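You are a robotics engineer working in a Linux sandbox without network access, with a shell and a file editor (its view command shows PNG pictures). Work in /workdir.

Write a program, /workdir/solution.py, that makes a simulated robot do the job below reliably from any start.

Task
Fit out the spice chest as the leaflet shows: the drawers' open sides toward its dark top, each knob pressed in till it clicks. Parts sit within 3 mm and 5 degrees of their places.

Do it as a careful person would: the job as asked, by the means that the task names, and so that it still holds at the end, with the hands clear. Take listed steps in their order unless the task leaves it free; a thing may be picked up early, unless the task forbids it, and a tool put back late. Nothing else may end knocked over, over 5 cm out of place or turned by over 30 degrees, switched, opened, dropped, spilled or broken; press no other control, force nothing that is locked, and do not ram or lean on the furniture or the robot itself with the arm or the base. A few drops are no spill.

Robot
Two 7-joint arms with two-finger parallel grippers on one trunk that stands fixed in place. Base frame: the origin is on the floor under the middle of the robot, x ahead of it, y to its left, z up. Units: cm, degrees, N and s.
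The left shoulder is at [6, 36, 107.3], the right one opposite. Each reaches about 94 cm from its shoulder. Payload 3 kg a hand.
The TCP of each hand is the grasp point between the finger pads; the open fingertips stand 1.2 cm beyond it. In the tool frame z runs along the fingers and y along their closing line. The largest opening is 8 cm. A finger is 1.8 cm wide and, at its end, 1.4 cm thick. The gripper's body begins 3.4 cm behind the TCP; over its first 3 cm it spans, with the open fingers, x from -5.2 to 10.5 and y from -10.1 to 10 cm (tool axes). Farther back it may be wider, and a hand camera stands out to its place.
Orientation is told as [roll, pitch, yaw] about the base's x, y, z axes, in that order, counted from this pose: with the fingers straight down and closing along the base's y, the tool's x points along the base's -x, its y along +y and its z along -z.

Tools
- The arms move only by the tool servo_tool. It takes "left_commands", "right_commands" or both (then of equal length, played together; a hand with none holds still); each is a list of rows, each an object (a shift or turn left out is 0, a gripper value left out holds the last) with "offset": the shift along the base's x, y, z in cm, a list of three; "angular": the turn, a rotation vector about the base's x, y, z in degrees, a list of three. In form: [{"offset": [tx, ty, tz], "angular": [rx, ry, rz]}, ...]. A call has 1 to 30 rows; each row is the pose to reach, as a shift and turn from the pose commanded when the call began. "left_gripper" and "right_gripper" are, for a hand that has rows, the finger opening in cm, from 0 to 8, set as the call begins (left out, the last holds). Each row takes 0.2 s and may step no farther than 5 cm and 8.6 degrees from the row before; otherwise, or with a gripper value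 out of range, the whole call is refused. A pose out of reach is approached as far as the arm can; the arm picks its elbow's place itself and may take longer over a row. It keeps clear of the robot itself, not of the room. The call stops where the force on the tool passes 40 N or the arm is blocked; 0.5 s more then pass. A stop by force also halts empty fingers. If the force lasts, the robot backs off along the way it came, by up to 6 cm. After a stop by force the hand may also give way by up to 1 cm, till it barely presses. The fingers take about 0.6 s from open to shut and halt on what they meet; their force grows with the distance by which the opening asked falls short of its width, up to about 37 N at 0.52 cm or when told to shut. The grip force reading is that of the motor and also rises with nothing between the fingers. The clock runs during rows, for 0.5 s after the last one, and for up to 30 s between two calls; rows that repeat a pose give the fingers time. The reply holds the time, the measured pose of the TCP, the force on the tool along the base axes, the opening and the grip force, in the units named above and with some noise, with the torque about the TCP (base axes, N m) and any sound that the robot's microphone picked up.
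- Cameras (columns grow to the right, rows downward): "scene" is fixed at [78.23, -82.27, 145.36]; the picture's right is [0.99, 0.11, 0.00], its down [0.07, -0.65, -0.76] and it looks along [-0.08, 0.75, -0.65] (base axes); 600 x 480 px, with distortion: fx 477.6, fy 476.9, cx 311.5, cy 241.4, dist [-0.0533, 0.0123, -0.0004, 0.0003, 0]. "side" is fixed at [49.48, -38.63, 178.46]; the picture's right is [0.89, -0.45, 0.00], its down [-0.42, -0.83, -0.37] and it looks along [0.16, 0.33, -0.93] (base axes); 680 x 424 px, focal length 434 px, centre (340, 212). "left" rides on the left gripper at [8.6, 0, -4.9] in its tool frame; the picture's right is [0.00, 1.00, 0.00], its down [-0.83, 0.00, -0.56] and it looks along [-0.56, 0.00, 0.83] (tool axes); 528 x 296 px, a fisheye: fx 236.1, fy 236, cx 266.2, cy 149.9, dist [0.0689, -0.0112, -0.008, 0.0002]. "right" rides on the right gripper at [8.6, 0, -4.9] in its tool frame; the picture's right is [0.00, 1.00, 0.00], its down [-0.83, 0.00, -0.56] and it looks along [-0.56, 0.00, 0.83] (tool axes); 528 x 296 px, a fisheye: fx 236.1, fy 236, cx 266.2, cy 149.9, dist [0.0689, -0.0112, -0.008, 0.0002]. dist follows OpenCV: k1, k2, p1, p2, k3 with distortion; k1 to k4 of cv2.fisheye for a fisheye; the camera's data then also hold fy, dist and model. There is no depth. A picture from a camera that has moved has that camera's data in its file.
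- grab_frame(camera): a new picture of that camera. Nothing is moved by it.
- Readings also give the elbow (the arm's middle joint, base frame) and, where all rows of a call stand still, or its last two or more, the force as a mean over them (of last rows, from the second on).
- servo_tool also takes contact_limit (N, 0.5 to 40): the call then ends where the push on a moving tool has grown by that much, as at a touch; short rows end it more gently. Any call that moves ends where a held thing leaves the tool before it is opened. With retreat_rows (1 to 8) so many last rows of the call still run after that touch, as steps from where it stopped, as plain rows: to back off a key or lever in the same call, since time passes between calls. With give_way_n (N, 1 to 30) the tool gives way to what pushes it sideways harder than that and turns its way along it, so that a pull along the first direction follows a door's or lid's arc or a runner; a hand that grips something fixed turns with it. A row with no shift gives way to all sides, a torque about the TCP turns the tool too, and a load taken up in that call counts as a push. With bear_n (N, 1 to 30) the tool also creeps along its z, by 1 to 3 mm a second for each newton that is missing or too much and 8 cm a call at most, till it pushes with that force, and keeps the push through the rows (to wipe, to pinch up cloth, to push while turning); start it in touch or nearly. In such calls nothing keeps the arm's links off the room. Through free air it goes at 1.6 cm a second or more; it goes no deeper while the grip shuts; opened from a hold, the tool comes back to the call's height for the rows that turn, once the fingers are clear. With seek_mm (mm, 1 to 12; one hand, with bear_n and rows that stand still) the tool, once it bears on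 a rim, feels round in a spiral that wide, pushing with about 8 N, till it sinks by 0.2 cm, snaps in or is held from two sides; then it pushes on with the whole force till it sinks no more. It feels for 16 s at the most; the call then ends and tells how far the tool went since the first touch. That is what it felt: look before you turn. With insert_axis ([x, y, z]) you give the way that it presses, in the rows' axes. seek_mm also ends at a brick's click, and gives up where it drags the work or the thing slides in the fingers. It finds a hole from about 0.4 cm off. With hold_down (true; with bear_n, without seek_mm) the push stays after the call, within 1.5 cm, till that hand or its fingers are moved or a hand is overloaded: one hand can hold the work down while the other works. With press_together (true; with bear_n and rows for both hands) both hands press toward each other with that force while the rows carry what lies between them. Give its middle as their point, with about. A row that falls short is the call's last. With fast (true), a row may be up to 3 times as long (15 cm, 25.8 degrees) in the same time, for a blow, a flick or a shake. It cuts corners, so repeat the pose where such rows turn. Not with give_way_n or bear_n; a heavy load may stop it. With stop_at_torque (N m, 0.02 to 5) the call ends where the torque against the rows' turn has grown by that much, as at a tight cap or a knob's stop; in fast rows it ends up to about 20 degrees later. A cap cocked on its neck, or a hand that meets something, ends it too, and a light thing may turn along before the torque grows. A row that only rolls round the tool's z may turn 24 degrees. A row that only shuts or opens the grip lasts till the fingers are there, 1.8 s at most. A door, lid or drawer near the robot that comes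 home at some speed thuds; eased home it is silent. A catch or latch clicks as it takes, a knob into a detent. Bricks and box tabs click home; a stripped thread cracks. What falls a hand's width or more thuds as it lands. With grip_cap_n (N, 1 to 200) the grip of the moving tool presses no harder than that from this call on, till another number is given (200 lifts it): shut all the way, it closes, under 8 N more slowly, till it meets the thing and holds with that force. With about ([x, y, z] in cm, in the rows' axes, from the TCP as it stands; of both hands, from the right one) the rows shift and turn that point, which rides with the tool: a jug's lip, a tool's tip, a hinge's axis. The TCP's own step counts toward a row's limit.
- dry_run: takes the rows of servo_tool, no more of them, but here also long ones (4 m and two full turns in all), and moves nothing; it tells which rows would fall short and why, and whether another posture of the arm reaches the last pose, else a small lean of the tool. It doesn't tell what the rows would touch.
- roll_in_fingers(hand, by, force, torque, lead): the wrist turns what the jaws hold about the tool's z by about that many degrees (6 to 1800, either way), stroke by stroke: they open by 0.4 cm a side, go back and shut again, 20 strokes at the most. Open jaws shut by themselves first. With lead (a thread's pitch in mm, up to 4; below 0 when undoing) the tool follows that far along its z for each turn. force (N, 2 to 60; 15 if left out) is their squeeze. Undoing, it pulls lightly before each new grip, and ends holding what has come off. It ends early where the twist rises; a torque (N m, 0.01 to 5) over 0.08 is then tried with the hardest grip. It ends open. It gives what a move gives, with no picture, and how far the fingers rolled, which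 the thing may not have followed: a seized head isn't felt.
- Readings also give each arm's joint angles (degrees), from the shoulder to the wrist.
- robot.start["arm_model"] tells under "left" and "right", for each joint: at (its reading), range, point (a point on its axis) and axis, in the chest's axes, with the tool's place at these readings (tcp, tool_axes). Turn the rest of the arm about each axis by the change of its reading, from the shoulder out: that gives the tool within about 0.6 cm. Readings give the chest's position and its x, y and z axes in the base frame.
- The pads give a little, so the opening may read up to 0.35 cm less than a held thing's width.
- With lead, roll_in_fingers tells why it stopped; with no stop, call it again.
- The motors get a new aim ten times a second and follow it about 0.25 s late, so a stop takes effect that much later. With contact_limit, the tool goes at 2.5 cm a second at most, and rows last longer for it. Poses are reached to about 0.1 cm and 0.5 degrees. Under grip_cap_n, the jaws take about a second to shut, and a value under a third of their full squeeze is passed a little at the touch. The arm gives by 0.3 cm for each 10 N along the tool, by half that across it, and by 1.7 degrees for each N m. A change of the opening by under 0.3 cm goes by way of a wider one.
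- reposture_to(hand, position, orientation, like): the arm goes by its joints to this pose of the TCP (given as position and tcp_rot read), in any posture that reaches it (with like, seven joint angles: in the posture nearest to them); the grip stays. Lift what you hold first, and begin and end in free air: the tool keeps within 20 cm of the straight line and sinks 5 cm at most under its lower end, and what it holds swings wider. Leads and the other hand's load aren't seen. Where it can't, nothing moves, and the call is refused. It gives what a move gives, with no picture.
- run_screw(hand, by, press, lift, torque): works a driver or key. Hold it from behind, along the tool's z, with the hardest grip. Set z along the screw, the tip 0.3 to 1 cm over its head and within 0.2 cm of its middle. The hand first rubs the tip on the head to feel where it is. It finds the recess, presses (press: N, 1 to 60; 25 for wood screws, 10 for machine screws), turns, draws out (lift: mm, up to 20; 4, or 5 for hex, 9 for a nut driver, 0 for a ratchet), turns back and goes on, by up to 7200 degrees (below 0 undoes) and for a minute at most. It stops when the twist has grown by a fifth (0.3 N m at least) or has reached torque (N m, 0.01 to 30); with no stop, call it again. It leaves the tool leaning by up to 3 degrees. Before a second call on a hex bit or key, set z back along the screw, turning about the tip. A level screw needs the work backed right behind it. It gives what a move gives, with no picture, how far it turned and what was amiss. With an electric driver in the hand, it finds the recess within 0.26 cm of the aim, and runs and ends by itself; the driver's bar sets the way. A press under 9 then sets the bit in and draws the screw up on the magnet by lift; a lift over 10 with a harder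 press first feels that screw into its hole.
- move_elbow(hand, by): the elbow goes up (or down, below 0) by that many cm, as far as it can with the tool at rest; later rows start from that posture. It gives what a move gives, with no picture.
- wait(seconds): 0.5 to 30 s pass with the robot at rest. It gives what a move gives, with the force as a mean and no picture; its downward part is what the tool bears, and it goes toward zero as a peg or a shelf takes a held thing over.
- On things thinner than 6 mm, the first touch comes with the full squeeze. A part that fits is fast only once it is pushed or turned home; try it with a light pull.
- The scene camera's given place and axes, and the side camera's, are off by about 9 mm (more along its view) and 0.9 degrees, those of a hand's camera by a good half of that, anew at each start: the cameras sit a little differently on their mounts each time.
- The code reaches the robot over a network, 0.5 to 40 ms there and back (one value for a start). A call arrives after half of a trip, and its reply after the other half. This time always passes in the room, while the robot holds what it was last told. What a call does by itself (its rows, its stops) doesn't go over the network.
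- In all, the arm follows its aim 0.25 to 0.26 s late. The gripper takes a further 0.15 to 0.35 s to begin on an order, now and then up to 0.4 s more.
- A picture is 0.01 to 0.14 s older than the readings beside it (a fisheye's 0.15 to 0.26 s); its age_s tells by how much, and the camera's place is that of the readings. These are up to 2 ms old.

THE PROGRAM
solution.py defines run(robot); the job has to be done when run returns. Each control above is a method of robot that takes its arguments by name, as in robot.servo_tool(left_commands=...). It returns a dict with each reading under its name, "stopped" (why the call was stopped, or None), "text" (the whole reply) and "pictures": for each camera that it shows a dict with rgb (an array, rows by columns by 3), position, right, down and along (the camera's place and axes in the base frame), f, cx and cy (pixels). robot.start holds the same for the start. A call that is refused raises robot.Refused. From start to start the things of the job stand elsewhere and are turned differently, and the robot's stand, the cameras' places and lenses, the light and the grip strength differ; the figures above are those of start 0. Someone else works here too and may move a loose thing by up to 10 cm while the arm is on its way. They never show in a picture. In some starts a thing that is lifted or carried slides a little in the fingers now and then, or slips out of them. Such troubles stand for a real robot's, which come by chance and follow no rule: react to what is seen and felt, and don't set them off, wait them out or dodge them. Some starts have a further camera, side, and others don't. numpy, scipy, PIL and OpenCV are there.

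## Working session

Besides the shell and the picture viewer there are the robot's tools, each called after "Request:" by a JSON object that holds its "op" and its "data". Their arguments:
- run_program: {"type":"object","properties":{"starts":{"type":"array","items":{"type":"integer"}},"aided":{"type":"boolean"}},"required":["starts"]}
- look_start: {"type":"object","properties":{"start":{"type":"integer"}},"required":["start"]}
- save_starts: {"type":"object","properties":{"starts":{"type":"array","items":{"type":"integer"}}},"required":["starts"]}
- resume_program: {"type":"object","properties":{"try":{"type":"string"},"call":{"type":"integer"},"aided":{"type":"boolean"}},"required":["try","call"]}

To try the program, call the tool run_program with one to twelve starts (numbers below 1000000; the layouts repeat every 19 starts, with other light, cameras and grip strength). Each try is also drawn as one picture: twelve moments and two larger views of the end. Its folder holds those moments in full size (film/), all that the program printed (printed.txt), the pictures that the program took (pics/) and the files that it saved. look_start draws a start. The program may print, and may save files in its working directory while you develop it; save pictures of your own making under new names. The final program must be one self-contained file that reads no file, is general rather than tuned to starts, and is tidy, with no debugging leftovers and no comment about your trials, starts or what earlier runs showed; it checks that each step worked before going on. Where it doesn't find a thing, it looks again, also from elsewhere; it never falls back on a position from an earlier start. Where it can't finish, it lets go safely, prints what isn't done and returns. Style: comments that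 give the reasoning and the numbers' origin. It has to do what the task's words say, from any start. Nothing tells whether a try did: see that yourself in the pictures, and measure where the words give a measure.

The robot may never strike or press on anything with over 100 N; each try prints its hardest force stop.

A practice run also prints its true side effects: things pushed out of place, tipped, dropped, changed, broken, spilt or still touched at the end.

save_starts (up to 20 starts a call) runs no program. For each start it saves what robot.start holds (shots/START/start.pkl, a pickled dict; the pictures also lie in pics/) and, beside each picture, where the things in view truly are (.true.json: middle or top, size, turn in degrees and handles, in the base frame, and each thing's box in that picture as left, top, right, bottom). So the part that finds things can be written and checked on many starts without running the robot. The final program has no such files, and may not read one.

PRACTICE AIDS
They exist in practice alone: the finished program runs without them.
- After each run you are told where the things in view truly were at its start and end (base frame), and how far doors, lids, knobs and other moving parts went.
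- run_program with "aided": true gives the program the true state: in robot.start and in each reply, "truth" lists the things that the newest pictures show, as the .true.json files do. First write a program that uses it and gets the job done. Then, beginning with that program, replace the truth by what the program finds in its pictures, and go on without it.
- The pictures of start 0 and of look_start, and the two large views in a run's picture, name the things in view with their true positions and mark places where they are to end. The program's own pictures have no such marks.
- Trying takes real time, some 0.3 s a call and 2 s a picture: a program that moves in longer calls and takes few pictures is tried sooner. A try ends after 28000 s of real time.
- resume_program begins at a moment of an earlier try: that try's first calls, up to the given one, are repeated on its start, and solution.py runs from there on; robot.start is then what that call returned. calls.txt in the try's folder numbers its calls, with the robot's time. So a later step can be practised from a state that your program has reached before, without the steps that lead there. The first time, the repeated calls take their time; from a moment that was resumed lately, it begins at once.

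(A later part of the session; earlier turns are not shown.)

```bash
cd /workdir; cat src/25_kit.py src/27_room.py
```

```text
FLOOR, RIM = 0.58, 7.58  # heights of the inside of the case's back panel and of its walls
DEPTH = 7.0  # height of every shelf, divider and drawer
SHELF_Y = 2.7  # the shelves' grooves lie this far to either side of the case's middle


def case_shape():
    """The case lies on its back: 15.2 x 15.4 inside, walls 1.2 thick, a dark top and dark feet."""
    walls = [box(-8.8, 8.8, -8.9, 8.9, 0, FLOOR), box(-7.6, 7.6, -8.9, -7.7, FLOOR, RIM),
             box(-0.33, 0.33, 7.92, 8.9, FLOOR, RIM)]
    dark = [box(-9.53, 9.53, 8.9, 9.83, 0, 8.15)]
    for side in (-1, 1):
        walls += [box(side * 8.0, side * 8.8, -8.9, 8.9, FLOOR, RIM), box(side * 0.33, side * 7.6, 7.7, 8.9, FLOOR, RIM)]
        for y0, y1 in ((-8.9, -SHELF_Y - 0.43), (-SHELF_Y + 0.43, SHELF_Y - 0.43), (SHELF_Y + 0.43, 8.9)):
            walls.append(box(side * 7.6, side * 8.0, y0, y1, FLOOR, RIM))
        dark.append(box(side * 5.24, side * 8.8, -9.8, -8.9, 0, RIM))
    return Boards(walls, dark, spacing=0.6)


def shelf_shape(grooved_sides):
    """15.9 x 0.8, with a groove 0.66 wide and 0.22 deep down the middle of the given faces."""
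    web = [side * (0.18 if side in grooved_sides else 0.4) for side in (-1, 1)]
    return Boards([box(-7.95, -0.33, -0.4, 0.4, 0, DEPTH), box(0.33, 7.95, -0.4, 0.4, 0, DEPTH),
                   box(-7.95, 7.95, *web, 0, DEPTH)])


def drawer_shape(half_length):
    """A drawer stands on its back, with its red front up and its open side toward +y."""
    x, y, foot, front = half_length - 0.02, 2.23, 0.2, 5.8  # the back's edges are bevelled by `foot`
    sides = [box(side * x, side * (x - 0.48), -y, y, foot, front) for side in (-1, 1)]
    return Boards(sides + [box(-x, x, -y, -y + 0.4, foot, front), box(-x, x, -y, y, foot, 0.45)],
                  [box(-half_length, half_length, -2.26, 2.26, front, DEPTH)], holes=[(0, 0, 0.32)])


SHAPES = {
    'case': case_shape(),
    'lower shelf': shelf_shape((1,)),
    'upper shelf': shelf_shape((-1, 1)),
    'divider': Boards([box(-2.5, 2.5, -0.3, 0.3, 0, DEPTH)], spacing=0.3),
    'small drawer': drawer_shape(3.57),
    'wide drawer': drawer_shape(7.52),
    'knob': Turned([[(0, 0.3), (0.9, 0.33)], [(0.9, 0.64), (1.1, 0.63), (1.5, 0.42)],
                    [(1.5, 0.42), (2.0, 0.91), (2.6, 0.92), (2.85, 0.65), (3.0, 0.2)]]),
    'rest': Boards([box(-6, 6, -8.5, 8.5, 0, 2.5)], spacing=0.6),
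    'rack': Boards([box(-10.5, 10.5, -2.2, 2.2, 0, 1.9)], holes=[(4.2 * k, 0, 0.32) for k in range(-2, 3)],
                   spacing=0.6),
}
HEAD, HEAD_RADIUS, PEG = 2.3, 0.92, 0.9  # of a knob: height of its head's middle, its radius, its peg's length
REST_FLOOR = 0.7  # height of the bottom of the slots in the rest


class Thing:
    """A thing of the job, where it is believed to be."""

    def __init__(self, kind, frame):
        self.kind, self.shape, self.pose = kind, SHAPES[kind], frame
        self.centre, self.half = (self.shape.low + self.shape.high) / 2, (self.shape.high - self.shape.low) / 2
        self.radius = np.linalg.norm(self.half)
        self.host, self.place = None, None  # what it has been fitted into, and its pose in that
        self.signs = np.zeros(2)  # log odds that its -y and its +y face is open, or grooved
        self.lost = False  # it is not where `pose` says, and has yet to be found

    @property
    def middle(self):
        return to_world(self.pose, self.centre)

    @property
    def corners(self):
        return to_world(self.pose, list(itertools.product(*zip(self.shape.low, self.shape.high))))

    @property
    def bounds(self):
        return np.array([[self.shape.low, self.shape.high]])

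    def half_turn(self, axis):
        """A half turn about one of the axes through its middle, in its own frame."""
        return pose(self.centre) @ pose(turn=180 * np.eye(3)[axis]) @ pose(-self.centre)

    def symmetries(self):
        """The turns, in its own frame, that leave it as it was."""
        if self.kind == 'knob':
            return [level_pose(0, 0, 0, yaw) for yaw in range(0, 360, 30)]
        axes = {'lower shelf': (1,), 'upper shelf': (0, 1, 2), 'divider': (0, 1, 2)}.get(self.kind, ())
        return [np.eye(4)] + [self.half_turn(axis) for axis in axes]

    def turn_round(self):
        """Exchange the beliefs about its two faces."""
        self.pose, self.signs = self.pose @ self.half_turn(2), self.signs[::-1].copy()


# The hand in the tool frame, from the stated spans and from pictures of it: body, the box on its
# back, camera, camera stalk, flange; then the three parts of each finger, shut.
HAND = np.array([box(-2.2, 2.2, -10.2, 10.2, -5.4, -3.4), box(-3.2, 3.2, -10.2, 10.2, -10.5, -5.4),
                 box(-5.3, -2, -2, 2, -8.5, -4.3), box(6.3, 10.8, -2, 2, -8.5, -3.3), box(2, 7, -1, 1, -10, -6),
                 box(-5.5, 5.5, -5.5, 5.5, -26, -10.5)]
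                + [box(-x, x, 0, side * y, z0, z1) for side in (-1, 1)
                   for x, y, z0, z1 in ((0.9, 1.5, -0.6, 1.2), (1.05, 2.3, -1.9, -0.6), (1.1, 3.0, -3.4, -1.9))])
FINGER_SIDE = np.repeat([0, -1, 1], [6, 3, 3])
FINGERS = FINGER_SIDE != 0
FINGERTIP = 1.2  # beyond the TCP


def hand_boxes(opening):
    """The hand's boxes for one opening, or for an array of them."""
    return HAND + np.multiply.outer(opening, FINGER_SIDE / 2)[..., None, None] * [0, 1, 0]


# ---------------------------------------------------------------------------------------------
# Room and reach.  A solid is a box in the base frame: its three axes, its middle and its half sides.
# ---------------------------------------------------------------------------------------------
def solids(boxes, frames):
    """Boxes (..., B, 2, 3) given in frames (..., 4, 4), as solids (..., B, 5, 3)."""
    axes = np.swapaxes(frames[..., :3, :3], -1, -2)
    middles = boxes.mean(axis=-2) @ axes + frames[..., None, :3, 3]
    result = np.empty(middles.shape[:-1] + (5, 3), np.float32)
    result[..., :3, :], result[..., 3, :] = axes[..., None, :, :], middles
    result[..., 4, :] = (boxes[..., 1, :] - boxes[..., 0, :]) / 2
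    return result


NOTHING = np.empty((0, 5, 3), np.float32)


def solids_of(things):
    return np.concatenate([solids(thing.shape.boxes, thing.pose) for thing in things] + [NOTHING])


def grown(shapes, margin):
    result = shapes.copy()
    result[..., 4, :] += margin
    return result


def gaps(groups, others, enough=3.0):
    """For each group of solids (N, B, 5, 3), the least gap to any of the others (M, 5, 3), by
    separating axes; negative where they overlap.  Gaps over `enough` are not worked out."""
    result = np.full(len(groups), enough)
    spans = [(np.abs(shapes[..., :3, :]) * shapes[..., 4, :, None]).sum(axis=-2) for shapes in (groups, others)]
    near = np.ones(groups.shape[:2] + (len(others),), bool)
    for k in range(3):
        near &= np.abs(groups[:, :, None, 3, k] - others[:, 3, k]) < spans[0][:, :, None, k] + spans[1][:, k] + enough
    group, member, other = np.nonzero(near)
    first, second = groups[group, member], others[other]
    turn = first[:, :3] @ second[:, :3].transpose(0, 2, 1)
    size, a, b = np.abs(turn), first[:, 4], second[:, 4]
    way = np.einsum('nij,nj->ni', first[:, :3], second[:, 3] - first[:, 3])
    gap = np.maximum((np.abs(way) - a - np.einsum('nij,nj->ni', size, b)).max(axis=1),
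                     (np.abs(np.einsum('ni,nij->nj', way, turn)) - b - np.einsum('ni,nij->nj', a, size)).max(axis=1))
    for i, j in itertools.product(range(3), repeat=2):
        (i1, i2), (j1, j2) = ((i + 1) % 3, (i + 2) % 3), ((j + 1) % 3, (j + 2) % 3)
        apart = (np.abs(way[:, i2] * turn[:, i1, j] - way[:, i1] * turn[:, i2, j]) - a[:, i1] * size[:, i2, j]
                 - a[:, i2] * size[:, i1, j] - b[:, j1] * size[:, i, j2] - b[:, j2] * size[:, i, j1])
        sine = np.hypot(turn[:, i1, j], turn[:, i2, j])
        gap = np.maximum(gap, np.where(sine > 0.05, apart / (sine + 1e-9), -np.inf))
    np.minimum.at(result, group, gap)
    return result


def block(*limits):
    return solids(box(*limits)[None], np.eye(4))


BENCH_TOP = block(45, 130, -130, 80, TABLE - 20, TABLE)
LEAFLET = block(100, 130, -130, 80, TABLE, 102)  # it leans away at the back of the bench
SHOULDER = {'left': np.array([6, 36, 107.3]), 'right': np.array([6, -36, 107.3])}
# The wrist lies 20.7 behind the TCP and 8.8 off the tool's axis, toward the shoulder, and the arm
# stretches until it is 71.9 from the shoulder.
WRIST_BACK, WRIST_OFF, STRETCH = 20.7, 8.8, 71.7
FOLDED = 42  # with the wrist nearer than this, the elbow swings back and may go out to the wall
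UPPER_ARM, FOREARM, CRANK = 32.7, 39.3, np.radians(12)  # the forearm's axis passes above the elbow joint
ROLL_MIDDLE, ROLL_RANGE = {'left': -45, 'right': 45}, 152  # the last joint's, counted from the wrist's side


def posture(side, tools):
    """For tool poses: the wrist's place, the last joint's turn from its middle, and the tool's lean."""
    axis = tools[..., :3, 2]
    back = tools[..., :3, 3] - WRIST_BACK * axis
    inward = SHOULDER[side] - back - [0, 0, 10]  # the forearm bends down onto the tool, not up
    inward = unit(inward - (inward * axis).sum(axis=-1, keepdims=True) * axis)
    roll = np.degrees(np.arctan2((inward * tools[..., :3, 1]).sum(axis=-1), (inward * tools[..., :3, 0]).sum(axis=-1)))
    return back + WRIST_OFF * inward, wrapped(roll - ROLL_MIDDLE[side]), np.degrees(np.arccos(np.clip(-axis[..., 2], -1, 1)))


def stretch(side, tools):
    return np.linalg.norm(posture(side, tools)[0] - SHOULDER[side], axis=-1)


def upright_stretch(side, points):
    """The stretch with the fingers straight down at these points."""
    way = np.asarray(points) - SHOULDER[side]
    return np.hypot(np.hypot(way[..., 0], way[..., 1]) - WRIST_OFF, way[..., 2] + WRIST_BACK)


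def strain(side, tools, most_lean=55):
    """What tool poses cost: leaning, and nearness to the arm's limits.  Infinite beyond them."""
    wrist, roll, lean = posture(side, tools)
    length = np.linalg.norm(wrist - SHOULDER[side], axis=-1)
    cost = (lean / 25) ** 2 + ramp(length, STRETCH - 2.2, STRETCH) + ramp(np.abs(roll), ROLL_RANGE - 40, ROLL_RANGE)
    return np.where((length > STRETCH) | (length < FOLDED) | (np.abs(roll) > ROLL_RANGE) | (lean > most_lean), np.inf, cost)


def swivel_of(side, tool, elbow):
    """How far the elbow has swung about the line from the shoulder to the wrist, from its highest place."""
    line = unit(posture(side, tool)[0] - SHOULDER[side])
    level = unit(np.cross(UP, line))
    return np.arctan2(level @ (elbow - SHOULDER[side]), np.cross(line, level) @ (elbow - SHOULDER[side]))


def arm_solids(side, tools, opening, swivel=0.0):
    """Hand, wrist and forearm at tool poses (N, 4, 4), with the margins that they have to keep."""
    hand = grown(solids(hand_boxes(opening), tools), np.where(FINGERS, 0.05, 0.4)[:, None])
    axis, wrist = tools[:, :3, 2], posture(side, tools)[0]
    for _ in range(2):  # the wrist lies in the plane of the forearm and the tool's axis
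        line, length = unit(wrist - SHOULDER[side]), np.linalg.norm(wrist - SHOULDER[side], axis=1, keepdims=True)
        level = unit(np.cross(UP, line))
        angle = np.arccos(np.clip((length ** 2 + FOREARM ** 2 - UPPER_ARM ** 2) / (2 * length * FOREARM), -1, 1)) + CRANK
        forearm = np.sin(angle) * (np.cos(swivel) * np.cross(line, level) + np.sin(swivel) * level) - np.cos(angle) * line
        hinge = unit(np.cross(axis, forearm))
        wrist = tools[:, :3, 3] - WRIST_BACK * axis + WRIST_OFF * np.cross(hinge, axis)
    frames = np.tile(np.eye(4), (2, len(tools), 1, 1))
    for frame, along in zip(frames, (forearm, np.cross(hinge, axis))):
        frame[:, :3] = np.stack([along, hinge, np.cross(along, hinge), wrist], axis=2)
    inner = {'left': -1, 'right': 1}[side]  # the forearm ends in a plate on the side toward the other arm
    forearm = np.array([box(14, 44, -5.5, 5.5, -5.5, 5.5), box(-4.5, 24, 0, 12 * inner, -4.5, 4.5)])
    return np.concatenate([hand, solids(forearm, frames[0]), solids(box(-13, 4.5, -5.5, 5.5, -8, 5)[None], frames[1])], axis=1)
```

```bash
cd /workdir; cat src/30_vision.py
```

```text
# ---------------------------------------------------------------------------------------------
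# Measuring: a shape's edges are laid over the hand cameras' pictures and drawn onto the edges
# found there.
# ---------------------------------------------------------------------------------------------
MOUNT_ERROR = np.array([0.5, 0.5, 1.0, 0.6, 0.6, 0.6])  # as stated for the hand cameras: most along the view
SHAKE = np.array([0.02, 0.02, 0.02, 0.03, 0.03, 0.03])  # of one picture against its readings
PIXEL_NOISE = 1.0  # neighbouring points of an edge err together, so each counts for little


class Camera:
    """What is learnt about a hand camera: how far it sits from its stated place, and the colour
    that the bench has in its pictures."""

    def __init__(self):
        self.mount, self.bench = np.zeros(6), np.zeros(3, np.float32)


class View:
    """One picture of a hand camera.  `own` and `other` are both hands' tool poses and openings."""

    def __init__(self, picture, camera, own, other):
        self.image = cv2.GaussianBlur(np.ascontiguousarray(picture['rgb']), (0, 0), 0.5)
        self.stated = np.eye(4)
        axes = np.array([picture['right'], picture['down'], picture['along']]).T
        self.stated[:3, :3] = Rotation.from_matrix(axes).as_matrix()
        self.stated[:3, 3] = picture['position']
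        self.focal = np.array([picture['f'], picture['fy']])
        self.centre = np.array([picture['cx'], picture['cy']])
        self.lens = np.r_[np.array(picture['dist'])[::-1], 1.0]
        self.camera, self.shake, self.slack = camera, np.zeros(6), SHAKE
        margin = [[-0.3, 0, -0.3], [0.3, 0, 0.3]]
        self.tool, self.fingers = own[0], hand_boxes(own[1])[FINGERS] + margin
        self.other_tool, self.other_hand = other[0], hand_boxes(other[1]) + margin
        self.update()

    def update(self):
        error = self.camera.mount + self.shake
        self.pose = self.stated @ pose(error[:3], error[3:])
        self.eye = self.pose[:3, 3]

    def pixels_of_local(self, points):
        off_axis = np.hypot(points[..., 0], points[..., 1]) + 1e-9
        angle = np.minimum(np.arctan2(off_axis, points[..., 2]), 1.5)
        scale = angle * np.polyval(self.lens, angle ** 2) / off_axis
        return points[..., :2] * scale[..., None] * self.focal + self.centre

    def pixels(self, points):
        return self.pixels_of_local(to_local(self.pose, points))

    def covers(self, points, pixels):
        """Which points lie in the picture's round field and are not hidden by a hand."""
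        height, width = self.image.shape[:2]
        inside = ((pixels > 4) & (pixels < [width - 5, height - 5])).all(axis=1)
        inside &= np.linalg.norm(pixels - self.centre, axis=1) < 0.49 * width
        low = np.flatnonzero(inside & (pixels[:, 1] > 0.6 * height))
        inside[low] = ~behind(self.fingers, to_local(self.tool, self.eye), to_local(self.tool, points[low]))
        toward = self.other_tool[:3, 3] - self.eye
        if toward @ toward < 45 ** 2:
            near = np.flatnonzero(inside & (unit(points - self.eye) @ unit(toward) > 0.75))
            inside[near] = ~behind(self.other_hand, to_local(self.other_tool, self.eye),
                                   to_local(self.other_tool, points[near]))
        return inside

    def hidden(self, points, things):
        """Which points one of the things hides."""
        result = np.zeros(len(points), bool)
        rays = unit(points - self.eye)
        for thing in things:
            toward = thing.middle - self.eye
            near = np.flatnonzero(toward @ toward - (rays @ toward) ** 2 < thing.radius ** 2)
            if len(near):
                result[near] |= behind(thing.shape.boxes, to_local(thing.pose, self.eye),
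                                       to_local(thing.pose, points[near]))
        return result

    def colours(self, pixels):
        return cv2.remap(self.image, pixels.astype(np.float32), None, cv2.INTER_LINEAR).astype(np.float32)

    def tints(self, pixels):
        """Log colours against the bench's, which takes out exposure and colour cast."""
        return np.log(self.colours(pixels) + 4) - self.camera.bench


class Trace:
    """The edge points of one thing that one view should show."""

    def __init__(self, view, thing, scene):
        self.view, self.thing = view, thing
        points, tangents = thing.shape.edges(to_local(thing.pose, view.eye))
        world = to_world(thing.pose, points)
        pixels = view.pixels(world)
        shows = view.covers(world, pixels)
        shows[shows] = ~view.hidden(world[shows], [other for other in scene if other is not thing])
        points, pixels = points[shows], pixels[shows]
        along = (view.pixels(to_world(thing.pose, points + 0.01 * tangents[shows])) - pixels) / 0.01
        normals = unit(along)[:, ::-1] * [1, -1]
        # Two parallel edges under 2.5 pixels apart blur into one, which lies at neither.
        clear = np.ones(len(points), bool)
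        if len(points):
            first, second = cKDTree(pixels).query_pairs(5, output_type='ndarray').T
            gap = np.abs(((pixels[first] - pixels[second]) * normals[first]).sum(axis=1))
            merged = (np.abs((normals[first] * normals[second]).sum(axis=1)) > 0.95) & (gap > 0.9) & (gap < 2.5)
            clear[first[merged]] = clear[second[merged]] = False
        self.points, self.normals = points[clear], normals[clear]
        self.target = self.weight = None

    def linearise(self, frame):
        """The points' pixels, and how they move across their edges with the camera, and with the
        thing as it moves along and about the axes of `frame`."""
        view, world = self.view, to_world(self.thing.pose, self.points)
        local = to_local(view.pose, world)
        pixels = view.pixels_of_local(local)
        slope = np.stack([((view.pixels_of_local(local + step) - pixels) * self.normals).sum(axis=1) / 1e-3
                          for step in np.eye(3) * 1e-3], axis=1)
        own = slope @ view.pose[:3, :3].T @ frame[:3, :3]
        by_thing = np.hstack([own, np.radians(np.cross(to_local(frame, world), own))])
        by_camera = -np.hstack([slope, np.radians(np.cross(local, slope))])
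        return pixels, by_thing, by_camera

    def contrast(self, pixels, reach):
        """Relative contrast across each edge, every half pixel from -reach to reach."""
        steps = np.arange(-reach - 0.5, reach + 0.6, 0.5)
        line = pixels[:, None] + steps[:, None] * self.normals[:, None]
        along = self.normals[:, None, ::-1] * [1, -1]
        colours = sum(self.view.colours(line + k * along) for k in (-1, 0, 1)) / 3
        change = colours[:, 2:] - colours[:, :-2]
        # A change of hue counts double: shadows and grain change only the brightness.
        shade = unit(colours[:, 1:-1] + 5)
        bright = (change * shade).sum(axis=2)
        hue = np.maximum((change ** 2).sum(axis=2) - bright ** 2, 0)
        return steps[1:-1], np.sqrt(bright ** 2 + 4 * hue) / (colours[:, 1:-1].mean(axis=2) + 25)

    def snap(self, spread):
        """Pick, for each point, the best edge of the picture within about `spread` pixels."""
        pixels = self.view.pixels(to_world(self.thing.pose, self.points))
        steps, contrast = self.contrast(pixels, np.ceil(2 * spread + 1))
        middle = contrast[:, 1:-1]
        peak = (middle >= contrast[:, :-2]) & (middle > contrast[:, 2:])
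        merit = peak * np.minimum(middle, 0.35) * np.exp(-0.5 * (steps[1:-1] / spread) ** 2)
        rows, best = np.arange(len(pixels)), merit.argmax(axis=1)
        before, at, after = (contrast[rows, best + k] for k in range(3))
        found = merit.max(axis=1) > 0
        self.offset = found * (steps[best + 1] + 0.25 * (before - after) / np.minimum(before - 2 * at + after, -1e-6))
        self.weight = found * np.clip((at - 0.05) / 0.15, 0, 1)  # grain and noise stay under 0.05
        self.target = (pixels * self.normals).sum(axis=1) + self.offset


def traces_of(things, views, scene):
    traces = [Trace(view, thing, scene) for thing in things for view in views]
    return [trace for trace in traces if len(trace.points) >= 6]


class Freedom:
    """How far a fit may move a thing: standard errors along and about the axes of a frame."""

    def __init__(self, thing, frame, spread):
        self.thing, self.spread = thing, np.maximum(spread, 1e-3)
        self.anchor, self.local = frame.copy(), inverse(thing.pose) @ frame

    @property
    def frame(self):
        return self.thing.pose @ self.local

    def moved(self):
        change = inverse(self.anchor) @ self.frame
        return np.r_[change[:3, 3], turn_between(np.eye(4), change)]

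    def move(self, step):
        self.thing.pose = rigid(self.frame @ pose(step[:3], step[3:]) @ inverse(self.local))


def sliding(thing, shift=3.0, turn=20.0):
    return Freedom(thing, pose(thing.middle), [shift, shift, 0, 0, 0, turn])


def tumbling(thing, shift=1.0, turn=10.0):
    return Freedom(thing, pose(thing.middle), [shift] * 3 + [turn] * 3)


def adjust(traces, freedoms, tolerance, calibrate):
    """Robust least squares on the snapped traces.  With `calibrate`, the cameras' mounts are
    fitted as well."""
    views = list({trace.view for trace in traces})
    cameras = list({view.camera for view in views}) if calibrate else []
    freedom_of = {freedom.thing: freedom for freedom in freedoms}
    columns = {item: 6 * k + np.arange(6) for k, item in enumerate(list(freedom_of) + views + cameras)}
    sigma = np.concatenate([freedom.spread for freedom in freedoms] + [view.slack for view in views]
                           + [MOUNT_ERROR] * len(cameras))
    for _ in range(3):
        state = np.concatenate([freedom.moved() for freedom in freedoms] + [view.shake for view in views]
                               + [camera.mount for camera in cameras])
        normal, pull = np.diag(sigma ** -2.0), -state / sigma ** 2
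        for trace in traces:
            pixels, by_thing, by_camera = trace.linearise(freedom_of[trace.thing].frame)
            miss = trace.target - (pixels * trace.normals).sum(axis=1)
            weight = trace.weight / (1 + (miss / tolerance) ** 2) / PIXEL_NOISE ** 2
            index, slopes = [columns[trace.thing], columns[trace.view]], [by_thing, by_camera]
            if calibrate:
                index, slopes = index + [columns[trace.view.camera]], slopes + [by_camera]
            index, slopes = np.concatenate(index), np.hstack(slopes)
            normal[np.ix_(index, index)] += slopes.T @ (slopes * weight[:, None])
            pull[index] += slopes.T @ (miss * weight)
        step = np.linalg.solve(normal, pull)
        for freedom in freedoms:
            freedom.move(step[columns[freedom.thing]])
        for camera in cameras:
            camera.mount += step[columns[camera]]
        for view in views:
            view.shake += step[columns[view]]
            view.update()


def fit(freedoms, views, scene, spreads=(3, 2, 1.2, 1.0), calibrate=False):
    """Draw things onto the edges found within ever fewer pixels."""
    for spread in spreads:
        traces = traces_of([freedom.thing for freedom in freedoms], views, scene)
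        for trace in traces:
            trace.snap(spread)
        if traces:
            adjust(traces, freedoms, 0.4 * spread, calibrate)


def support(thing, views, scene):
    """The share of the thing's expected edge points that the views show, and their number."""
    traces = traces_of([thing], views, scene)
    for trace in traces:
        trace.snap(1.2)
    count = sum(len(trace.points) for trace in traces)
    found = sum((trace.weight * (np.abs(trace.offset) < 0.9)).sum() for trace in traces)
    return found / max(count, 1), count


def align(freedom, views, scene, spans, steps=6):
    """Try shifts and turns of up to `spans`, and keep the one that puts most edge points on
    contrast.  Unlike fit(), this is not caught by a neighbouring edge."""
    axes = np.flatnonzero(spans)
    spans = np.array(spans)[axes]
    trials = np.array(list(itertools.product(np.linspace(-1, 1, 2 * steps + 1), repeat=len(axes))), np.float32)
    nearness = 1 - 0.06 * np.linalg.norm(trials, axis=1)  # of two equal matches, take the nearer
    trials, score = trials * spans.astype(np.float32), np.full(len(trials), 1e-3)
    for trace in traces_of([freedom.thing], views, scene):
        keep = slice(None, None, 1 + len(trace.points) // 150)
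        trace.points, trace.normals = trace.points[keep], trace.normals[keep]
        pixels, by_thing, _ = trace.linearise(freedom.frame)
        slopes = by_thing[:, axes].astype(np.float32)
        offsets, contrast = trace.contrast(pixels, int(min(40, (np.abs(slopes) @ spans).max() + 2)))
        grid = np.median(np.abs(slopes * spans / steps).max(axis=1))  # pixels from one trial to the next
        contrast = ndimage.gaussian_filter1d(np.clip(contrast - 0.04, 0, 0.3), max(1.0, 0.8 * grid), axis=1)
        index = np.clip(np.rint(2 * (slopes @ trials.T - offsets[0])).astype(np.int32), 0, len(offsets) - 1)
        score += np.take_along_axis(contrast, index, axis=1).sum(axis=0)
    step = np.zeros(6)
    step[axes] = trials[(score * nearness).argmax()]
    freedom.move(step)
```

```bash
cd /workdir; cat src/40_find.py
```

```text
# ---------------------------------------------------------------------------------------------
# Finding things
# ---------------------------------------------------------------------------------------------
BENCH = np.array([[52.0, -58.0], [100.0, 58.0]])  # the part of the bench within the arms' reach
CELL = 0.2  # of the level slices; about two pixels of a camera 25 cm away


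def woodiness(tint):
    """The bench is blue; red over blue is at least 0.5 higher on every wood of the kit."""
    return ramp(tint[..., 0] - tint[..., 2], 0.12, 0.35)


def redness(tint):
    """Red over green is about 0.48 on the drawer fronts and 0.26 on the pale wood."""
    return woodiness(tint) * ramp(tint[..., 0] - tint[..., 1], 0.3, 0.42)


def darkness(tint):
    """The knobs and the case's top are the only wood that is darker than the bench."""
    return woodiness(tint) * ramp(-tint.mean(axis=-1), -0.15, 0.15)


def learn_bench(views):
    """Most of the bench is bare, so its colour is that of the bluer half of what is seen on it."""
    grid = np.array([[x, y, TABLE] for x in range(56, 94) for y in range(-54, 54)], float)
    for camera in {view.camera for view in views}:
        colours = []
        for view in views:
            if view.camera is camera:
                pixels = view.pixels(grid)
                colours.append(np.log(view.colours(pixels[None])[0] + 4)[view.covers(grid, pixels)])
        colours = np.vstack(colours)
        warmth = colours[:, 0] - colours[:, 2]
        camera.bench = np.median(colours[warmth < np.median(warmth)], axis=0)


class Slice:
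    """The views laid over each other in a level plane.  Only what lies in that plane agrees."""

    def __init__(self, views, region, height):
        self.low, self.height = region[0], height
        axes = [np.arange(low, high, CELL) for low, high in region.T]
        self.grid = np.dstack(np.meshgrid(*axes, [height], indexing='ij')).astype(np.float32)
        shape = self.grid.shape[:2]
        total, self.wood, self.dark = np.full(shape, 0.05), np.zeros(shape), np.zeros(shape)
        self.edges = np.zeros(shape, np.complex64)  # strength, and twice the direction of the normal
        for view in views:
            start, end = (np.clip((view.eye[:2] + side * 36 - self.low) // CELL, 0, shape).astype(int) for side in (-1, 1))
            if (end - start).min() < 3:
                continue
            window = np.s_[start[0]:end[0], start[1]:end[1]]
            points = self.grid[window]
            pixels = view.pixels(points)
            weight = view.covers(points.reshape(-1, 3), pixels.reshape(-1, 2)).reshape(points.shape[:2])
            weight = weight / (1 + (np.linalg.norm(points - view.eye, axis=2) / 32) ** 6)
            tint = view.tints(pixels)
            shade = tint.mean(axis=2, keepdims=True)
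            channels = np.dstack([shade, 1.5 * (tint - shade)])
            slope = cv2.Sobel(channels, -1, 0, 1, scale=0.25) + 1j * cv2.Sobel(channels, -1, 1, 0, scale=0.25)
            doubled = (slope ** 2).sum(axis=2)
            size = np.abs(doubled) + 1e-9
            self.edges[window] += weight * ramp(np.sqrt(size), 0.05, 0.25) * doubled / size
            self.wood[window] += weight * woodiness(tint)
            self.dark[window] += weight * darkness(tint)
            total[window] += weight
        self.edges, self.wood, self.dark = self.edges / total, self.wood / total, self.dark / total
        self.seen = total

    def inside(self, things, margin):
        """The cells over or within those of the things that reach up to this plane."""
        mask = np.zeros(self.wood.shape, np.uint8)
        for thing in things:
            if thing.corners[:, 2].max() > self.height - 0.5:
                cells = np.rint((thing.corners[:, :2] - self.low) / CELL).astype(np.int32)
                cv2.fillConvexPoly(mask, cv2.convexHull(cells[:, ::-1].copy()), 1)
        size = 2 * int(margin / CELL) + 1
        return cv2.dilate(mask, np.ones((size, size), np.uint8)) > 0

    def rectangles(self, half, known, count, stride=1, edge_weight=1.0):
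        """The best places for a wooden rectangle with these half sides, as level poses."""
        taken = self.inside(known, 0.3)
        pad = int((np.hypot(*half) + 1.5) / CELL)
        edges, wood = np.pad(self.edges * ~taken, pad), np.pad(self.wood, pad)
        free = (self.wood > 0.75) & ~taken & (self.seen > 0.3)
        cells = np.argwhere(free[::stride, ::stride]) * stride
        if not len(cells):
            return []
        index = (cells + pad) @ [wood.shape[1], 1]
        along = np.linspace(-0.85, 0.85, 8)
        normals = np.repeat([[1, 0], [-1, 0], [0, 1], [0, -1]], len(along), axis=0)
        outline = (normals + np.abs(normals[:, ::-1]) * np.tile(along, 4)[:, None]) * half
        share = np.sqrt(np.abs(normals[:, ::-1]) @ half)  # long sides count for more, but not for all
        share /= share.sum()
        step = min(7.5, np.degrees(1.5 * stride * CELL / max(half)))
        best, best_yaw = np.full(len(cells), -1.0), np.zeros(len(cells))
        for yaw in np.arange(0, 180, step):
            turn = level_pose(0, 0, 0, yaw)[:2, :2]

            def sample(field, points):
                return field.ravel()[index[:, None] + np.rint(points @ turn.T / CELL).astype(int) @ [wood.shape[1], 1]]

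            directions = (normals @ turn.T @ [1, 1j]) ** 2
            score = edge_weight * (sample(edges, outline) @ (share * directions.conj())).real
            score += (sample(wood, outline - normals * np.minimum(half, 0.5)) - 0.6 * sample(wood, outline + 0.6 * normals)) @ share
            better = score > best
            best[better], best_yaw[better] = score[better], yaw
        found = []
        while len(found) < count and best.max() > 0:
            top = best.argmax()
            found.append(level_pose(*self.grid[tuple(cells[top])], best_yaw[top]))
            best[np.linalg.norm(cells - cells[top], axis=1) * CELL < max(2.0, min(half))] = -1
        return found


def bench_edges(views):
    """The x of the bench's front edge and the y of its left end: where bare blue ends."""
    plane = Slice(views, np.array([[44.0, -30.0], [90.0, 78.0]]), TABLE)
    bare = (plane.wood < 0.3) & (plane.seen > 0.1)
    return plane.grid[bare.mean(axis=1) > 0.15, 0, 0].min(), plane.grid[0, bare.mean(axis=0) > 0.15, 1].max()


def views_of(place, views, within=42):
    return [view for view in views if np.linalg.norm(view.eye - place) < within]


def around(place, distance):
    return np.clip([place[:2] - distance, place[:2] + distance], BENCH[0] - 2, BENCH[1] + 2)


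def paint(thing, views, scene):
    """The share of the thing's faces that have the right colour in the views."""
    good = count = 0
    for view in views:
        points, darker = thing.shape.faces(to_local(thing.pose, view.eye))
        points = to_world(thing.pose, points)
        pixels = view.pixels(points)
        shows = view.covers(points, pixels)
        shows[shows] = ~view.hidden(points[shows], [other for other in scene if other is not thing])
        if shows.any():
            tint = view.tints(pixels[None, shows])[0]
            if thing.kind == 'knob':
                match = darkness(tint)
            elif 'drawer' in thing.kind:  # inside a drawer the pale wood looks reddish too
                match = np.where(darker[shows], redness(tint), woodiness(tint) - 0.5 * redness(tint))
            else:
                match = woodiness(tint)
            good, count = good + match.sum(), count + shows.sum()
    return good / max(count, 1)


def rating(thing, views, scene):
    """How well the views bear out a thing, from 0 to 1.  Few points prove little."""
    share, count = support(thing, views, scene)
    return share * count / (count + 8) * paint(thing, views, scene)


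# Ratings under which a thing is not believed.  The pale boards' edges show poorly against each other.
BELIEVED = {'case': 0.45, 'lower shelf': 0.4, 'upper shelf': 0.4, 'divider': 0.38, 'small drawer': 0.5,
            'wide drawer': 0.5, 'knob': 0.5, 'rest': 0.45, 'rack': 0.55}


def set_mount(views, mount):
    for view in views:
        view.camera.mount[:], view.shake[:] = mount, 0
        view.update()


def calibrate(frame, views, mount):
    """First correction of a camera's mount, which may be off by more than a wall's thickness: the case
    is lined up in each of its pictures by itself, then the mount is set so that these agree.
    Returns the support that the case then has, its pose and the mount."""
    set_mount(views, mount)
    case, traces = Thing('case', frame), []
    for view in views:
        align(sliding(case), [view], [], (1.8, 1.8, 0, 0, 0, 4), steps=8)
        fit([sliding(case)], [view], [], (2,))
        for trace in traces_of([case], [view], []):
            trace.snap(1.5)
            traces.append(trace)
        case.pose = frame
    for tolerance in (8, 4, 2):
        adjust(traces, [sliding(case)], tolerance, True)
    fit([sliding(case)], views, [], (3, 3, 2, 1.2, 1.0), calibrate=True)
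    return support(case, views, [])[0], case.pose, views[0].camera.mount.copy()


def case_guesses(views, region):
    """Places where the case may be, each with its four ways round."""
    for rim in Slice(views, region, TABLE + RIM).rectangles(np.array([9.0, 9.0]), [], 3, stride=2, edge_weight=0.3):
        yield [rim @ level_pose(0, 0, -RIM, 90 * quarter) for quarter in range(4)]


def calibrate_on_case(views):
    """The case is found first, as it is large enough to show before the cameras are corrected.  Placed
    and turned rightly, it has a support of 0.75 and more; any other way round, under 0.65.  Returns its pose."""
    for frames in list(case_guesses(views, BENCH)):
        best = []
        for camera in dict.fromkeys(view.camera for view in views):
            own = [view for view in views if view.camera is camera]
            near, trials = sorted(own, key=lambda view: np.linalg.norm(view.eye - frames[0][:3, 3]))[:4], []
            for depth in (0, 1.3, -1.3):  # the error along the view is the hardest to get hold of
                trials += [calibrate(frame, near, [0, 0, depth, 0, 0, 0]) for frame in frames]
                share, frame, mount = max(trials, key=lambda trial: trial[0])
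                if share > 0.72:
                    break
            set_mount(own, mount)
            best.append((share, frame))
        share, frame = max(best, key=lambda trial: trial[0])
        if share > 0.55:
            return frame
    return None


def level_guesses(kind, views, region, ground, known, count, upright):
    """Poses in which a boxy thing might rest on level ground: lists of the ways round that fill
    the same space."""
    thing = Thing(kind, np.eye(4))
    for turn in ((0, 0, 0),) if upright else ((0, 0, 0), (90, 0, 0), (0, 90, 0)):
        half = np.abs(pose(turn=turn)[:3, :3] @ thing.half)
        plane = Slice(views, region, ground + 2 * half[2])
        for top in plane.rectangles(half[:2], [] if kind == 'rest' else known, count + 4):
            frame = top @ pose((0, 0, -half[2]), turn) @ pose(-thing.centre)
            yield [frame] + ([frame @ thing.half_turn(0)] if 'drawer' in kind and not upright else [])


def knob_guesses(views, region, ground, known, count):
    """Poses in which a knob might stand, or lie on its head and its collar, on level ground."""
    for height in (HEAD, HEAD_RADIUS):
        plane = Slice(views, region, ground + height)
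        blob = cv2.GaussianBlur(plane.dark, (0, 0), 0.4 / CELL) - 0.7 * cv2.GaussianBlur(plane.dark, (0, 0), 1.6 / CELL)
        blob *= ~plane.inside(known, 0.5) & (plane.seen > 0.3)
        peaks = np.argwhere((blob == ndimage.maximum_filter(blob, 9)) & (blob > 0.1))
        for cell in sorted(map(tuple, peaks), key=lambda cell: -blob[cell])[:count + 6]:
            tips = [(0, 0)] if height == HEAD else [(76, yaw) for yaw in range(0, 360, 30)]
            yield [level_pose(*plane.grid[cell], yaw) @ pose(turn=(0, tip, 0)) @ pose((0, 0, -HEAD)) for tip, yaw in tips]


def best_of(kind, guesses, views, known, count):
    """Fit each guess, and keep the best rated that are believable and do not overlap."""
    rated = []
    for frames in guesses:
        things = [Thing(kind, frame) for frame in frames]
        near = views_of(things[0].middle, views)
        thing = max(things, key=lambda thing: paint(thing, near, known)) if len(things) > 1 else things[0]
        fit([sliding(thing, 0.7)], near, known, (2, 1.2, 1.0))
        rated.append((rating(thing, near, known), thing))
    found = []
    for merit, thing in sorted(rated, key=lambda pair: -pair[0]):
        if merit > BELIEVED[kind] and len(found) < count and not overlaps(thing, found + known):
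            found.append(thing)
    return found


def overlaps(thing, others):
    """Whether a thing would be in the same place as another.  Boards do stand in the rest."""
    others = [other for other in others if 'rest' not in (thing.kind, other.kind) or other.kind == 'case']
    return bool(others) and gaps(solids_of([thing])[None], solids_of(others)).min() < -0.45


def face_sign(thing, side, view, scene):
    """Log odds, from one view, that this face of a drawer is open, or that of a shelf grooved.
    Strips across the face are compared in the middle and at the ends."""
    square = side * unit(to_local(thing.pose, view.eye) - thing.centre)[1]
    drawer, length = 'drawer' in thing.kind, thing.half[0]
    across = [0.27 - length, 1 - length, 0, length - 1, length - 0.27] if drawer else [-0.9, -0.2, 0, 0.2, 0.9]
    heights = np.arange(3, 5.3, 0.4) if drawer else np.arange(0.5, DEPTH)
    points = to_world(thing.pose, [[x, side * thing.half[1], z] for z in heights for x in across])
    pixels = view.pixels(points)
    shows = view.covers(points, pixels) & ~view.hidden(points, [other for other in scene if other is not thing])
    tint = view.tints(pixels.reshape(-1, 5, 2))[shows.reshape(-1, 5).all(axis=1)]
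    if square < 0.3 or len(tint) < 3:
        return 0.0
    shade = tint.mean(axis=2)
    if drawer:
        # Inside is darker and warmer than the walls' ends: by 0.55 and more where it is seen
        # squarely, against under 0.3 on the closed face.
        look = tint[..., 0] - tint[..., 2] - 0.5 * shade
        return np.clip((np.median(look[:, 1:4]) - np.median(look[:, [0, 4]]) - 0.3) / 0.07, -3 * ramp(square, 0.35, 0.65), 3)
    # A groove differs in brightness from its flanks by 0.2 and more, plain wood by under 0.03.
    flanks = shade[:, [0, 4]]
    stripe = np.abs(shade[:, 1:4] - flanks.mean(axis=1, keepdims=True)).max(axis=1) - np.ptp(flanks, axis=1) / 2
    return np.clip((np.median(stripe) - 0.07) / 0.025, -3, 3)


def read_faces(thing, views, scene):
    thing.signs += [sum(face_sign(thing, side, view, scene) for view in views_of(thing.middle, views))
                    for side in (-1, 1)]
```

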